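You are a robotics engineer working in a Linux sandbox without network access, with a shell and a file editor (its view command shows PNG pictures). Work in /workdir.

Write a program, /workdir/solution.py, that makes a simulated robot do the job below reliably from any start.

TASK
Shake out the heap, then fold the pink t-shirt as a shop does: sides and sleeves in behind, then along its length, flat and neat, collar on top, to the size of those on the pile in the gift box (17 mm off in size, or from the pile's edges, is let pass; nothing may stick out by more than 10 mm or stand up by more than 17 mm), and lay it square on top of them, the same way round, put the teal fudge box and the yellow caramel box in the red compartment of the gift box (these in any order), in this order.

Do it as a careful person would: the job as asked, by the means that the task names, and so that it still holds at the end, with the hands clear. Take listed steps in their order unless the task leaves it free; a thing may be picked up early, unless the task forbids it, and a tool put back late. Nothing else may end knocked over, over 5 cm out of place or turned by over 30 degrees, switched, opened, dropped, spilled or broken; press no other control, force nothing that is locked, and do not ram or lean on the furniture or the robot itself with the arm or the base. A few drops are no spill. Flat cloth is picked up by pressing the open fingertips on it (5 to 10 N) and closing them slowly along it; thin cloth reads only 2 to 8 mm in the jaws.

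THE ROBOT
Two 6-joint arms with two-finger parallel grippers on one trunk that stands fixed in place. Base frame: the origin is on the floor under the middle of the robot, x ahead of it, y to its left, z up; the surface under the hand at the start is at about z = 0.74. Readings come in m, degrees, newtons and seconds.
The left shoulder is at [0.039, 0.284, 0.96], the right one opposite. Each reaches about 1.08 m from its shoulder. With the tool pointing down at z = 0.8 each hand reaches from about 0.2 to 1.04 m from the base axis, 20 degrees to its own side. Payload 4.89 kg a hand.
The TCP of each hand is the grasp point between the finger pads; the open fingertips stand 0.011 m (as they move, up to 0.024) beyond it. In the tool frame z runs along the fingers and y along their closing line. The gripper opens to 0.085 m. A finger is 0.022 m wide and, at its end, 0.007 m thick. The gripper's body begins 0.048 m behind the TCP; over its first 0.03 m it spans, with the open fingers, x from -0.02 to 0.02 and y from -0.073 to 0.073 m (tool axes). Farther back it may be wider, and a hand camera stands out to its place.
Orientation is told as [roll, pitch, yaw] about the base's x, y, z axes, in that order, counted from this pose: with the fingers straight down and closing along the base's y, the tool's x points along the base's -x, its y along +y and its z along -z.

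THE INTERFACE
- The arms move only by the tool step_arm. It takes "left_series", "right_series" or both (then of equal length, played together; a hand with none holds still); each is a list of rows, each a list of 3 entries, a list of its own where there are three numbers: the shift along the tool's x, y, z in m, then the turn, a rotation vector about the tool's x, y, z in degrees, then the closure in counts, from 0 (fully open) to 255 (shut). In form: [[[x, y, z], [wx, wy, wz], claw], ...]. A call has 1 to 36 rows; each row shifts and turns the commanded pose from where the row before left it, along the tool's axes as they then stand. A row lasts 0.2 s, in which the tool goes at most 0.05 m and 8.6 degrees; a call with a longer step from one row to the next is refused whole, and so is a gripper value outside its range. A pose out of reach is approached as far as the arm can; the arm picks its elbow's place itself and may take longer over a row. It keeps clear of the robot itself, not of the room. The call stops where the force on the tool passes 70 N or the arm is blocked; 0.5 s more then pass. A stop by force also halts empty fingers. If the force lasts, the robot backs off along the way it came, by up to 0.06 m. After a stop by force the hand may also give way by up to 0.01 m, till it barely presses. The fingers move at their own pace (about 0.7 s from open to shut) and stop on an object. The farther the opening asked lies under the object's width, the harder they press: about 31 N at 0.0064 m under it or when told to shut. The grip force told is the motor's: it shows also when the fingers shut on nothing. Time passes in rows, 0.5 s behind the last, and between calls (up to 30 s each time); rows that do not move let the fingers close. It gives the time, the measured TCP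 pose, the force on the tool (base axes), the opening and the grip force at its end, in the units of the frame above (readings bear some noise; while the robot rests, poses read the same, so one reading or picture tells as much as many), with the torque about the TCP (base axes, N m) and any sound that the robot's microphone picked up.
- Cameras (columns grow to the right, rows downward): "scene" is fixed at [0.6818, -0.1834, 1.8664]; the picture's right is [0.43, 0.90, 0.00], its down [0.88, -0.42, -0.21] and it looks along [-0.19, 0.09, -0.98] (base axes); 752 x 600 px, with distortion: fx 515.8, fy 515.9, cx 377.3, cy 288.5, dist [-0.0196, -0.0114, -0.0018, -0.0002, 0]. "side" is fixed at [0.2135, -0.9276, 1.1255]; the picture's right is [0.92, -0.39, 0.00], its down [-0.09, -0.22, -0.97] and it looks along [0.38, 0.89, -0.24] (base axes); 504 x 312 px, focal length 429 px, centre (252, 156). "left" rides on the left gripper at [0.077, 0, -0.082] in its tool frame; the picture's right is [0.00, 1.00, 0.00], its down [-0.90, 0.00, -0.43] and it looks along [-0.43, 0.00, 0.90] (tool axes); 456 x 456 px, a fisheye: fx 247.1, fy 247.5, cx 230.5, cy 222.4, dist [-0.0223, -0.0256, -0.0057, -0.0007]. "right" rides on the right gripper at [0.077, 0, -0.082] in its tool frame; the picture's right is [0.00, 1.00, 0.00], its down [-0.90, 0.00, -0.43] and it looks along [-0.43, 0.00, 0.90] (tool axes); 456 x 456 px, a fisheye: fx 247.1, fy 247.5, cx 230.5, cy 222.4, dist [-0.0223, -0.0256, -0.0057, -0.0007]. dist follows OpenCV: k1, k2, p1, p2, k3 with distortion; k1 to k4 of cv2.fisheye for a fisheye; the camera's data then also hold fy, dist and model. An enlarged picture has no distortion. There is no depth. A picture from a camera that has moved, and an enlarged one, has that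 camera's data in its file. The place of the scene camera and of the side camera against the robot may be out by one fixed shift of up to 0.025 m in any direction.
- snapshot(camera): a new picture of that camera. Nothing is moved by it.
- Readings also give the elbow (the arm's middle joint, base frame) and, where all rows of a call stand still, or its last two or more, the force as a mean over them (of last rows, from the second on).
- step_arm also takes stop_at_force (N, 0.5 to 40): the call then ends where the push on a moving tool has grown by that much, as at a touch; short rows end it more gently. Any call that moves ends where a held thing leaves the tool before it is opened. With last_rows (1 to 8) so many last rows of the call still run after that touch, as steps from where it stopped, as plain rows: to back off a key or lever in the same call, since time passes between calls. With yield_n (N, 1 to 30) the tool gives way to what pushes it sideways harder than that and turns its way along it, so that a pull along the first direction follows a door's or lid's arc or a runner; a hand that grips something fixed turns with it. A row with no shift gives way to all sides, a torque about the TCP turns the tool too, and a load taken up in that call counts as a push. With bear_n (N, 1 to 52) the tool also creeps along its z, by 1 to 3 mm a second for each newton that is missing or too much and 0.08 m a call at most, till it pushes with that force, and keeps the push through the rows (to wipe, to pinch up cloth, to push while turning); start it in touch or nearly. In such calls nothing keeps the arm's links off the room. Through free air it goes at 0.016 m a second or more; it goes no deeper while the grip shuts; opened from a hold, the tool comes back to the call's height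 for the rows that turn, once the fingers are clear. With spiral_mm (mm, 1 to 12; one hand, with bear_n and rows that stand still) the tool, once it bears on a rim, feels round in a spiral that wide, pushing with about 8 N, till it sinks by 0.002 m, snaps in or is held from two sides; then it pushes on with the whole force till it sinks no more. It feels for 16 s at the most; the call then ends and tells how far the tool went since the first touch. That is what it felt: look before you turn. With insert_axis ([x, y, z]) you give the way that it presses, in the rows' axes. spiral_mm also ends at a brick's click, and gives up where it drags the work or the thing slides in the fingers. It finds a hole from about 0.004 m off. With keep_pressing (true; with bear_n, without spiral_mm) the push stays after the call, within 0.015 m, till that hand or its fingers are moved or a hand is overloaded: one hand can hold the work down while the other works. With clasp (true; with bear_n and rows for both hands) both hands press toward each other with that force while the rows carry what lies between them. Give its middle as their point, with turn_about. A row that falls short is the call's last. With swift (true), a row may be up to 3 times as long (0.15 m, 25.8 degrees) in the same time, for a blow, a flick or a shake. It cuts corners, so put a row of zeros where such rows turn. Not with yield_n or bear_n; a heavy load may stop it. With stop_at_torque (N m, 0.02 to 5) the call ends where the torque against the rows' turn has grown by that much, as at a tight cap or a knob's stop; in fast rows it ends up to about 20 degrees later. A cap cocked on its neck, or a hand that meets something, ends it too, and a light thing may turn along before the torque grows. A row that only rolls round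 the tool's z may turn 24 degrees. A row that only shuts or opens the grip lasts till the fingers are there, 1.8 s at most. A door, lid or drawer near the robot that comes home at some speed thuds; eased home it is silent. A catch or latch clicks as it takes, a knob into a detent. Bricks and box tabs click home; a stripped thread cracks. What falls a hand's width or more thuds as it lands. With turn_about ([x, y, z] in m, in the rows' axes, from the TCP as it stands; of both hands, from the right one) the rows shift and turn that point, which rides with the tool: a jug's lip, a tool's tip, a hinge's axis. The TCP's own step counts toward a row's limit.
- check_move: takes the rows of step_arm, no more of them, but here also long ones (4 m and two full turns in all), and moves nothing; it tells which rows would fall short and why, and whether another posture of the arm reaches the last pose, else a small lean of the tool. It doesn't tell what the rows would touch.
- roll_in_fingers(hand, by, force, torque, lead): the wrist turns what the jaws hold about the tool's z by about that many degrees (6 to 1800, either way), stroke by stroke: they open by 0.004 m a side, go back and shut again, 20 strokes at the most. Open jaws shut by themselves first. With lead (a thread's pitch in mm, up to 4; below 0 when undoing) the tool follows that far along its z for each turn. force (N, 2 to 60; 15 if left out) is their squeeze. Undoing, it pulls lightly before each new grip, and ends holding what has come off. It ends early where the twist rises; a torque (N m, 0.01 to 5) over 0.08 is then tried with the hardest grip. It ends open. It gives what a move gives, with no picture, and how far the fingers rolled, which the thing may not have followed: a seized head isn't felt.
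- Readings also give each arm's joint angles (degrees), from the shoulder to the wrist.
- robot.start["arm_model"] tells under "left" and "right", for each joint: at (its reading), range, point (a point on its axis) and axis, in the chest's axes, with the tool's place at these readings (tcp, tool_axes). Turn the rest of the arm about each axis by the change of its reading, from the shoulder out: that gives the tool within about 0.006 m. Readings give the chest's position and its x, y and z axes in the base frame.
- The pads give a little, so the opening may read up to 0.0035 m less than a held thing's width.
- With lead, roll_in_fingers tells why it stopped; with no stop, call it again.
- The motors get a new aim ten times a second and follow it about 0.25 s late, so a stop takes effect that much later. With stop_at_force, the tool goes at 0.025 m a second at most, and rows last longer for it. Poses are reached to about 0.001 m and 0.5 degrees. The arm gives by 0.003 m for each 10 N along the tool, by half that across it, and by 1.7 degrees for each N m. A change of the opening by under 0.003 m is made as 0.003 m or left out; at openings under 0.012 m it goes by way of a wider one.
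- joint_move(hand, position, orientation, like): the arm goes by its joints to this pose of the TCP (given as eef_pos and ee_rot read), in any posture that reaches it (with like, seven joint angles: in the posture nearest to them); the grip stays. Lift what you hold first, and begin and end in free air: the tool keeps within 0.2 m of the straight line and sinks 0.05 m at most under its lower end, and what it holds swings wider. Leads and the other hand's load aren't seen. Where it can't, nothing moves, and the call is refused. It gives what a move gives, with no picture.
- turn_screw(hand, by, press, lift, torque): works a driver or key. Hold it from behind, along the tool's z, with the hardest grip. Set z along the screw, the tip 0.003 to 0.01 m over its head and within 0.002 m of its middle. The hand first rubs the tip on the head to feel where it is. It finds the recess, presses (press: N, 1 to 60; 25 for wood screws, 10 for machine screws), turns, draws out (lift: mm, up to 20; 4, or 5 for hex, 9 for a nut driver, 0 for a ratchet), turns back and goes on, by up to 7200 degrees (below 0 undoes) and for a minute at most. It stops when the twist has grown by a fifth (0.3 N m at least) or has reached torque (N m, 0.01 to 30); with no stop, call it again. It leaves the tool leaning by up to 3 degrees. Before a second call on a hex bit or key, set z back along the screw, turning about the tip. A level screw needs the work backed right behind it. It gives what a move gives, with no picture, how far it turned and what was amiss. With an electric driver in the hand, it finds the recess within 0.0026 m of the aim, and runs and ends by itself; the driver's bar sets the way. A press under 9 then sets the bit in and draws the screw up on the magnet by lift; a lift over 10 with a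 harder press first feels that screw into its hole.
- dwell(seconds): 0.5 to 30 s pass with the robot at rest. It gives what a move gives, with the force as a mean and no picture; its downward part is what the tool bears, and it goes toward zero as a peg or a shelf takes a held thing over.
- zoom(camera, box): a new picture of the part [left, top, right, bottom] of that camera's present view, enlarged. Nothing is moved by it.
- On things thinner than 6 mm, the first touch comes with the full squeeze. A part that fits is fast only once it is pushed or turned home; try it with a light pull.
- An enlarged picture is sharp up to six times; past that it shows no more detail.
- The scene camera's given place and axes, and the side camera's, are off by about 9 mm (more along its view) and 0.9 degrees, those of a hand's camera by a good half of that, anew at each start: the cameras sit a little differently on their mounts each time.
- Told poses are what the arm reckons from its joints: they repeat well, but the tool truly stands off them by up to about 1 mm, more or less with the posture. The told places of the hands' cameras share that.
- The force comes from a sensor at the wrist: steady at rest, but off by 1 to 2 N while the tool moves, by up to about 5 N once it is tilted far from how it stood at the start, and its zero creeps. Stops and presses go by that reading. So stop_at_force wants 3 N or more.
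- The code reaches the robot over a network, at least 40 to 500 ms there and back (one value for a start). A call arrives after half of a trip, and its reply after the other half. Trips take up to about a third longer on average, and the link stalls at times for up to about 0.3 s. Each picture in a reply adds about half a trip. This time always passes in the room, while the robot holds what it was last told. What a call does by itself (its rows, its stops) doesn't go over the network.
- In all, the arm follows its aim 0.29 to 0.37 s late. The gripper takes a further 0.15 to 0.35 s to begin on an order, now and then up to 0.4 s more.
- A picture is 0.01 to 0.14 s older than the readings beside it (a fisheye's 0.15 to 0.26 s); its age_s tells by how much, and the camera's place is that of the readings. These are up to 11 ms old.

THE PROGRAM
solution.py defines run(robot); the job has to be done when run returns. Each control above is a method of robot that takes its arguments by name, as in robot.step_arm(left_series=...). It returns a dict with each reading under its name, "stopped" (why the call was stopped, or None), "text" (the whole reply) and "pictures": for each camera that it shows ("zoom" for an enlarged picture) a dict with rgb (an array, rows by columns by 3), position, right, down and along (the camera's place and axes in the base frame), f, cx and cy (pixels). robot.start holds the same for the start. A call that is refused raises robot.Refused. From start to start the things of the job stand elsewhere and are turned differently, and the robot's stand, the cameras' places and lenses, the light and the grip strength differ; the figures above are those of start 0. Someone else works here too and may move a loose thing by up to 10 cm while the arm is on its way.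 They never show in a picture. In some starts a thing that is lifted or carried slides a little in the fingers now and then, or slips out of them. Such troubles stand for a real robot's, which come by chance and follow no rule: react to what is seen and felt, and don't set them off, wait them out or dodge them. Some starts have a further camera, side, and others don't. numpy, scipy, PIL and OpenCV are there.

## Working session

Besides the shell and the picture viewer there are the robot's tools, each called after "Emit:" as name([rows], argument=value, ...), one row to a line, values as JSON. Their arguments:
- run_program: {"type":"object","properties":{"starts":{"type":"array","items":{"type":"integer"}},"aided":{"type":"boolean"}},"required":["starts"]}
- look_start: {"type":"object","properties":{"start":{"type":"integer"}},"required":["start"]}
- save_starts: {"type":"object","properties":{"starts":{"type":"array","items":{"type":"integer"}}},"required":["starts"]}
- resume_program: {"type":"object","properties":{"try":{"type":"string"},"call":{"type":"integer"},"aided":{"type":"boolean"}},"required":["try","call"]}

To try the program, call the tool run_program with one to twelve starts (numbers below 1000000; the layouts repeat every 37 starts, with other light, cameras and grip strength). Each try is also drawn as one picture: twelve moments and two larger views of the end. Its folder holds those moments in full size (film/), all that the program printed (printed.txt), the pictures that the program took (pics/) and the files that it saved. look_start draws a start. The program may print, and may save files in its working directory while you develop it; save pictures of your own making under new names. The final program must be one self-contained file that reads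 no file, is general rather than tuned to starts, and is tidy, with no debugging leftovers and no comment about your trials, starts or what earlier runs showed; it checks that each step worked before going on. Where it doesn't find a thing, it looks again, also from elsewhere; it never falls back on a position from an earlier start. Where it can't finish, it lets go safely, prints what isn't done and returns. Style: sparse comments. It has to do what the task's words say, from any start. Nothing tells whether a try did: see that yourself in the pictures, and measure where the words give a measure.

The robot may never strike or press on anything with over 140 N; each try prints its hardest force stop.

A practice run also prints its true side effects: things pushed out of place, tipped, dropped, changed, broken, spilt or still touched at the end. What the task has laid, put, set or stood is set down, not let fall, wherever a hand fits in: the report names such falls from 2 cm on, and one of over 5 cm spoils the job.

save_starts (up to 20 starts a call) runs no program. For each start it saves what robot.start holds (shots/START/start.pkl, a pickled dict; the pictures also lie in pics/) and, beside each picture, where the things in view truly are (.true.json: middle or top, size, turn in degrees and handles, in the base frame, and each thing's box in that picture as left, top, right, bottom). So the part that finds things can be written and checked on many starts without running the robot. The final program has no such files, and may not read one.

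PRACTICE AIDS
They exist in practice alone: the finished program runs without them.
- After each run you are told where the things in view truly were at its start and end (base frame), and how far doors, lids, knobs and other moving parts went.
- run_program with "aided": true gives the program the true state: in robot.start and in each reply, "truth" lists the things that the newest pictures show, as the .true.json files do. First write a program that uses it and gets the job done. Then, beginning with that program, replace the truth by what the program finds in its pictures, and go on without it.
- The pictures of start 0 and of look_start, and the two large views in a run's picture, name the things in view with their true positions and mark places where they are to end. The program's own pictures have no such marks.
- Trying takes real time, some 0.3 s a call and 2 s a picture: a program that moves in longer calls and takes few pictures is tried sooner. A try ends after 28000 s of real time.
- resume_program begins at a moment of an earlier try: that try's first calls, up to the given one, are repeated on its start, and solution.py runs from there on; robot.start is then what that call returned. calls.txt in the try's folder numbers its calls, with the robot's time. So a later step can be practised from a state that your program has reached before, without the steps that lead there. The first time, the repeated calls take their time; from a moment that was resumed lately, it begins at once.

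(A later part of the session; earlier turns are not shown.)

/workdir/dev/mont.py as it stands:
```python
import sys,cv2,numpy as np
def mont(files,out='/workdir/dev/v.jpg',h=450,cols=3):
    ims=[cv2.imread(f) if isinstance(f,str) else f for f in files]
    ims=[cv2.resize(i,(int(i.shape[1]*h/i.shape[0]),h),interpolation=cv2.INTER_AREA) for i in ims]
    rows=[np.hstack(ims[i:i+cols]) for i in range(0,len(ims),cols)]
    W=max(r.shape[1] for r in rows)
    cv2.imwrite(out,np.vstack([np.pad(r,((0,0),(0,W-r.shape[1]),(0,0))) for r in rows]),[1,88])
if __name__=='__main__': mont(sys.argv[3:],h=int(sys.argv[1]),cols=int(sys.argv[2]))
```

View /workdir/dev/v.jpg

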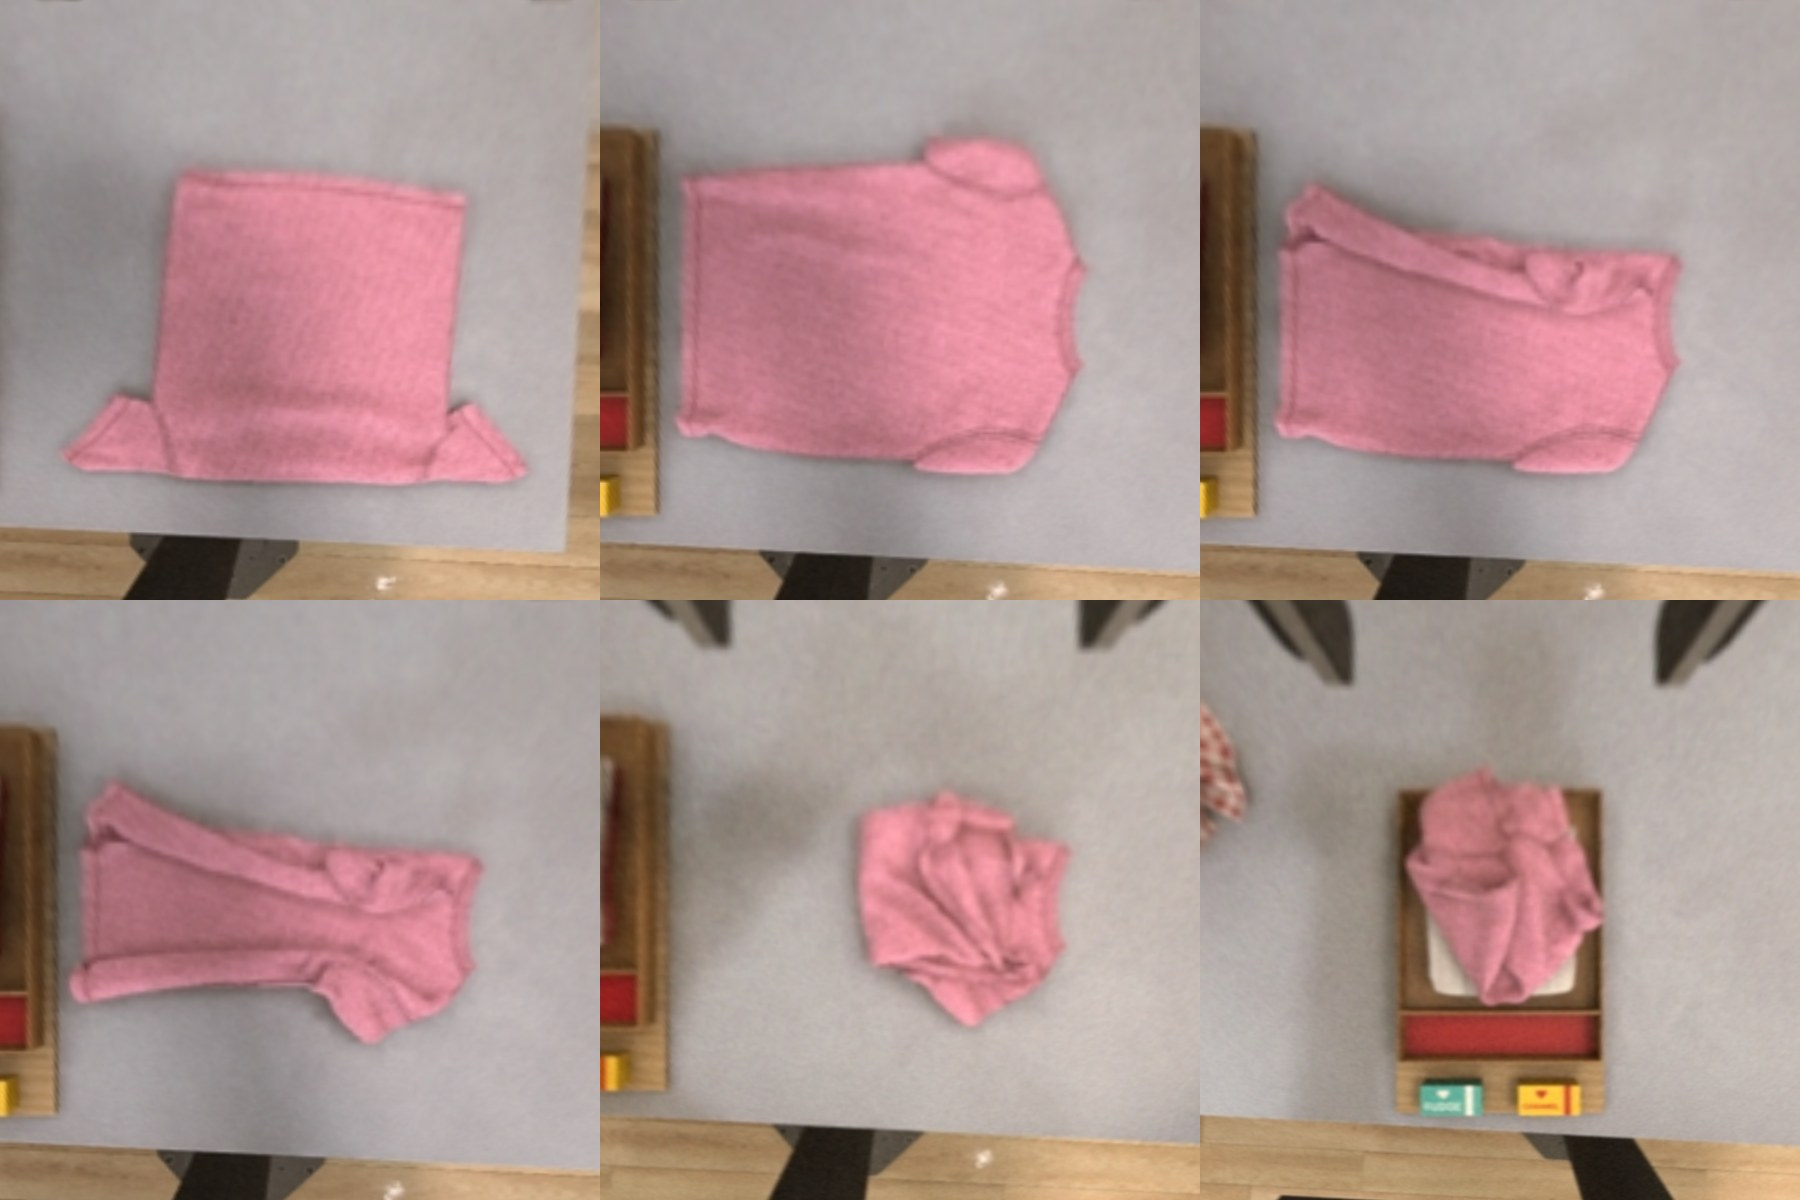

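```bash
cd /workdir; python3 dev/mont.py 500 4 runs/010_start7/plan_*.png runs/009_start4/plan_*.png; grep -vE "gap|snapshot|  T |zoom" runs/010_start7/log.txt | grep -A2 -E "bear_n|^flat|^width|^L|^bundle|^hem|  >" | cut -c1-150;  grep -vE "gap|snapshot|  T |zoom" runs/009_start4/log.txt | cut -c1-150
```

```text
hem [ 0.67004895 -0.02152309] [ 0.6560314 -0.3272084] 0.3060065358779123
[5] step_arm n=5 {'swift': True} wall 11 t=58.7
     left [0.6519, -0.037, 0.8812] [-0.1, 0.1, -92.7] [-0.2, -0.1, 0.1] 0.0416 0.1
--
[7] step_arm n=2 {'bear_n': 7} wall 70 t=67.1
     left [0.6524, -0.0368, 0.7657] [-0.2, -0.1, -92.7] [-1.2, -1.2, 6.2] 0.0044 7.6
     right [0.6404, -0.3106, 0.7661] [0.3, -0.1, -92.7] [0.9, 0.4, 6.4] 0.0032 23.6
--
flat [0.42109029 0.15775209] [0.72866819 0.14163262] 0.30800000000000005 L 0.4215074139324242 [array([ 0.49991844, -0.26795687]), array([ 0.60072769, 
[14] step_arm n=6 {'swift': True} wall 137 t=82.7
     left [0.7099, 0.1264, 0.8826] [0.0, -0.1, 86.3] [0.0, 0.0, 0.0] 0.0399 0.1
--
[16] step_arm n=2 {'bear_n': 7} wall 204 t=91.5
     left [0.711, 0.1242, 0.7657] [-0.2, -0.2, 86.3] [0.2, 0.5, 5.7] 0.0036 23.1
     right [0.726, -0.177, 0.767] [-0.1, 0.4, -92.9] [-1.2, -0.4, 6.8] 0.0063 11.4
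--
[23] step_arm n=2 {'bear_n': 7} wall 342 t=107.2
     left [0.4502, 0.1437, 0.7668] [-0.2, -0.2, 86.6] [0.6, 0.6, 6.9] 0.0044 23.6
     right [0.4137, -0.0993, 0.7674] [-0.4, 0.2, -93.5] [-1.3, -0.2, 7.8] 0.0061 12.5
--
width at -0.02 -0.08610524702593365 0.09590341394655726
width at -0.1 -0.08760344131415983 0.09242897921162911
width at -0.2 -0.08120853600313306 0.09783576429930488
width at -0.3 -0.07480176850455114 0.1322005216468182
width at -0.38 -0.073276291184948 0.11676781563745856
L 0.42379088503580675 0.022531039042411747
[28] step_arm n=4 {'swift': True} wall 391 t=114.9
     left [0.4937, 0.1245, 0.8842] [0.2, -24.9, -3.5] [0.2, 0.6, -0.2] 0.0403 0.0
--
[30] step_arm n=2 {'bear_n': 10} wall 451 t=123.2
     left [0.4981, 0.1239, 0.7709] [0.1, -25.2, -3.6] [-1.1, 1.8, 12.1] 0.0067 10.2
     right [0.6484, 0.1168, 0.7695] [0.2, 24.9, -3.6] [1.3, 1.4, 10.9] 0.0036 7.7
--
bundle [-0.39782663 -0.08715861] [-0.19188956  0.13013413]
[35] step_arm n=3 {'swift': True} wall 509 t=132.4
     left [0.5396, -0.0662, 0.8778] [0.2, 0.3, -3.5] [-0.3, 0.2, -0.1] 0.0601 0.0
--
[37] step_arm n=2 {'bear_n': 15} wall 589 t=141.3
     left [0.5411, -0.0677, 0.7671] [-0.2, 0.0, -3.1] [-0.8, -0.1, 14.8] 0.0061 11.1
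[39] step_arm n=9 {} wall 616 t=144.7
--
     > left hand out of reach, approached as far as the arm can: row 3 (row 3: the arm would meet the robot's body; short by 0.034 m and 0.0 degrees)
[46] step_arm n=6 {'swift': True} wall 709 t=156.8
     left [0.661, 0.3153, 1.1022] [-0.2, -0.1, -3.1] [-0.7, -0.7, -0.2] 0.0853 0.1
var 1
[2] step_arm n=5 {'swift': True} wall 4 t=54.7
     left [0.5086, 0.1198, 1.0395] [0.1, 0.0, -1.6] [0.5, -0.5, -0.1] 0.0414 0.1
     right [0.5811, -0.3529, 1.1595] [0.1, 0.3, -1.7] [0.9, -0.8, 0.1] 0.0851 0.0
hem [ 0.67991939 -0.22909774] [ 0.65028662 -0.53324885] 0.30559123024066
[5] step_arm n=5 {'swift': True} wall 10 t=58.1
     left [0.6583, -0.2463, 0.8821] [0.0, -0.1, 39.1] [-0.2, 0.3, 0.2] 0.0414 0.0
     right [0.6333, -0.513, 0.8822] [0.0, 0.0, -50.7] [0.9, -0.1, 0.1] 0.0399 0.0
[6] step_arm n=4 {} wall 25 t=61.4
     left [0.6591, -0.2469, 0.7658] [0.1, -0.1, 39.1] [1.2, 0.4, 1.2] 0.0369 0.3
     right [0.6339, -0.5131, 0.7666] [0.0, 0.0, -50.7] [1.2, -0.4, 0.9] 0.0399 0.1
[7] step_arm n=1 {'bear_n': 7} wall 76 t=67.2
     left [0.6593, -0.2476, 0.766] [-0.3, 0.1, 39.1] [-0.4, -2.0, 6.4] 0.0053 5.7
     right [0.6345, -0.5129, 0.7666] [0.2, -0.1, -50.7] [1.3, 0.5, 7.7] 0.0023 21.5
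[8] step_arm n=24 {'swift': True} wall 116 t=72.6
     left [0.4481, -0.3554, 1.2102] [37.9, 38.8, 131.8] [-0.8, 2.0, 2.1] 0.0046 3.9
     right [0.6783, -0.4127, 1.2105] [0.0, 0.1, 35.6] [1.0, -0.9, -0.6] 0.0019 22.0
     > left hand out of reach, approached as far as the arm can: row 23 (row 23: joint 6 at its end (1 is at the shoulder); short by 0.024 m and 9.0 d
[10] step_arm n=17 {} wall 126 t=73.8
     left [0.4486, -0.3573, 1.2092] [37.9, 38.8, 131.8] [-1.0, 1.8, 2.2] 0.0046 4.1
     right [0.6805, -0.4282, 1.2069] [0.0, 0.1, 38.1] [1.1, -0.1, -0.7] 0.0019 21.7
     > left hand out of reach, approached as far as the arm can: row 1 (row 1: joint 6 at its end (1 is at the shoulder); short by 0.03 m and 6.0 degr
[11] step_arm n=11 {'swift': True} wall 148 t=77.5
     left [0.5095, 0.1194, 1.0411] [-0.3, 0.4, -2.2] [0.8, -0.6, -0.4] 0.0403 0.1
     right [0.6039, -0.2834, 1.1603] [0.1, -0.1, -2.2] [1.2, -0.3, 0.2] 0.0851 0.0
flat [ 0.41504274 -0.30690108] [ 0.72437481 -0.38874647] 0.3199765616416303 L 0.1426753307338028 [array([ 0.53289469, -0.48512262]), array([ 0.5417845
```

View /workdir/dev/v.jpg

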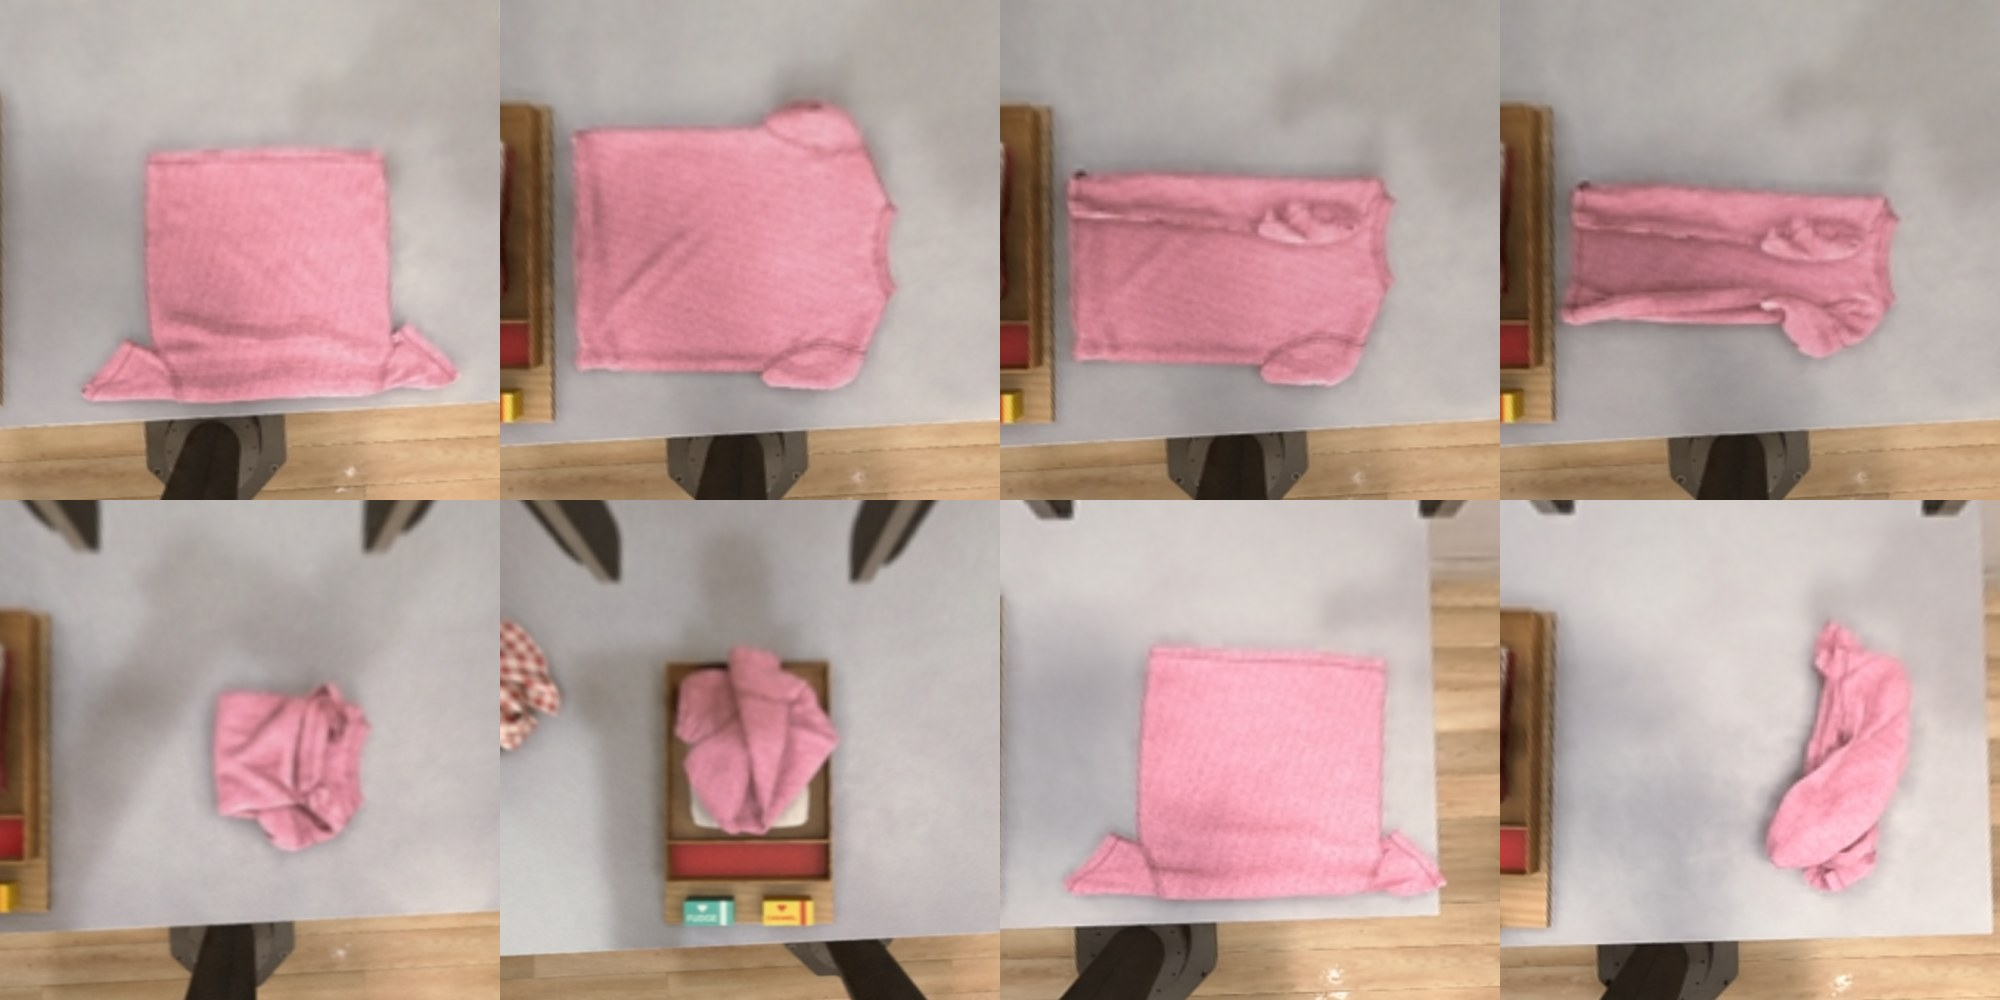

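```bash
cd /workdir; ls runs/010_start7/pics | grep png | paste -sd' '; python3 dev/mont.py 400 3 $(ls runs/010_start7/pics/*side.png | tail -12)
```

```text
025_scene.png 027_zoom.png 028_side.png 035_side.png 039_zoom.png 040_side.png 049_zoom.png 050_side.png 057_zoom.png 058_side.png 067_zoom.png 068_side.png 073_side.png 075_side.png 078_side.png 080_side.png 083_zoom.png 084_side.png
```

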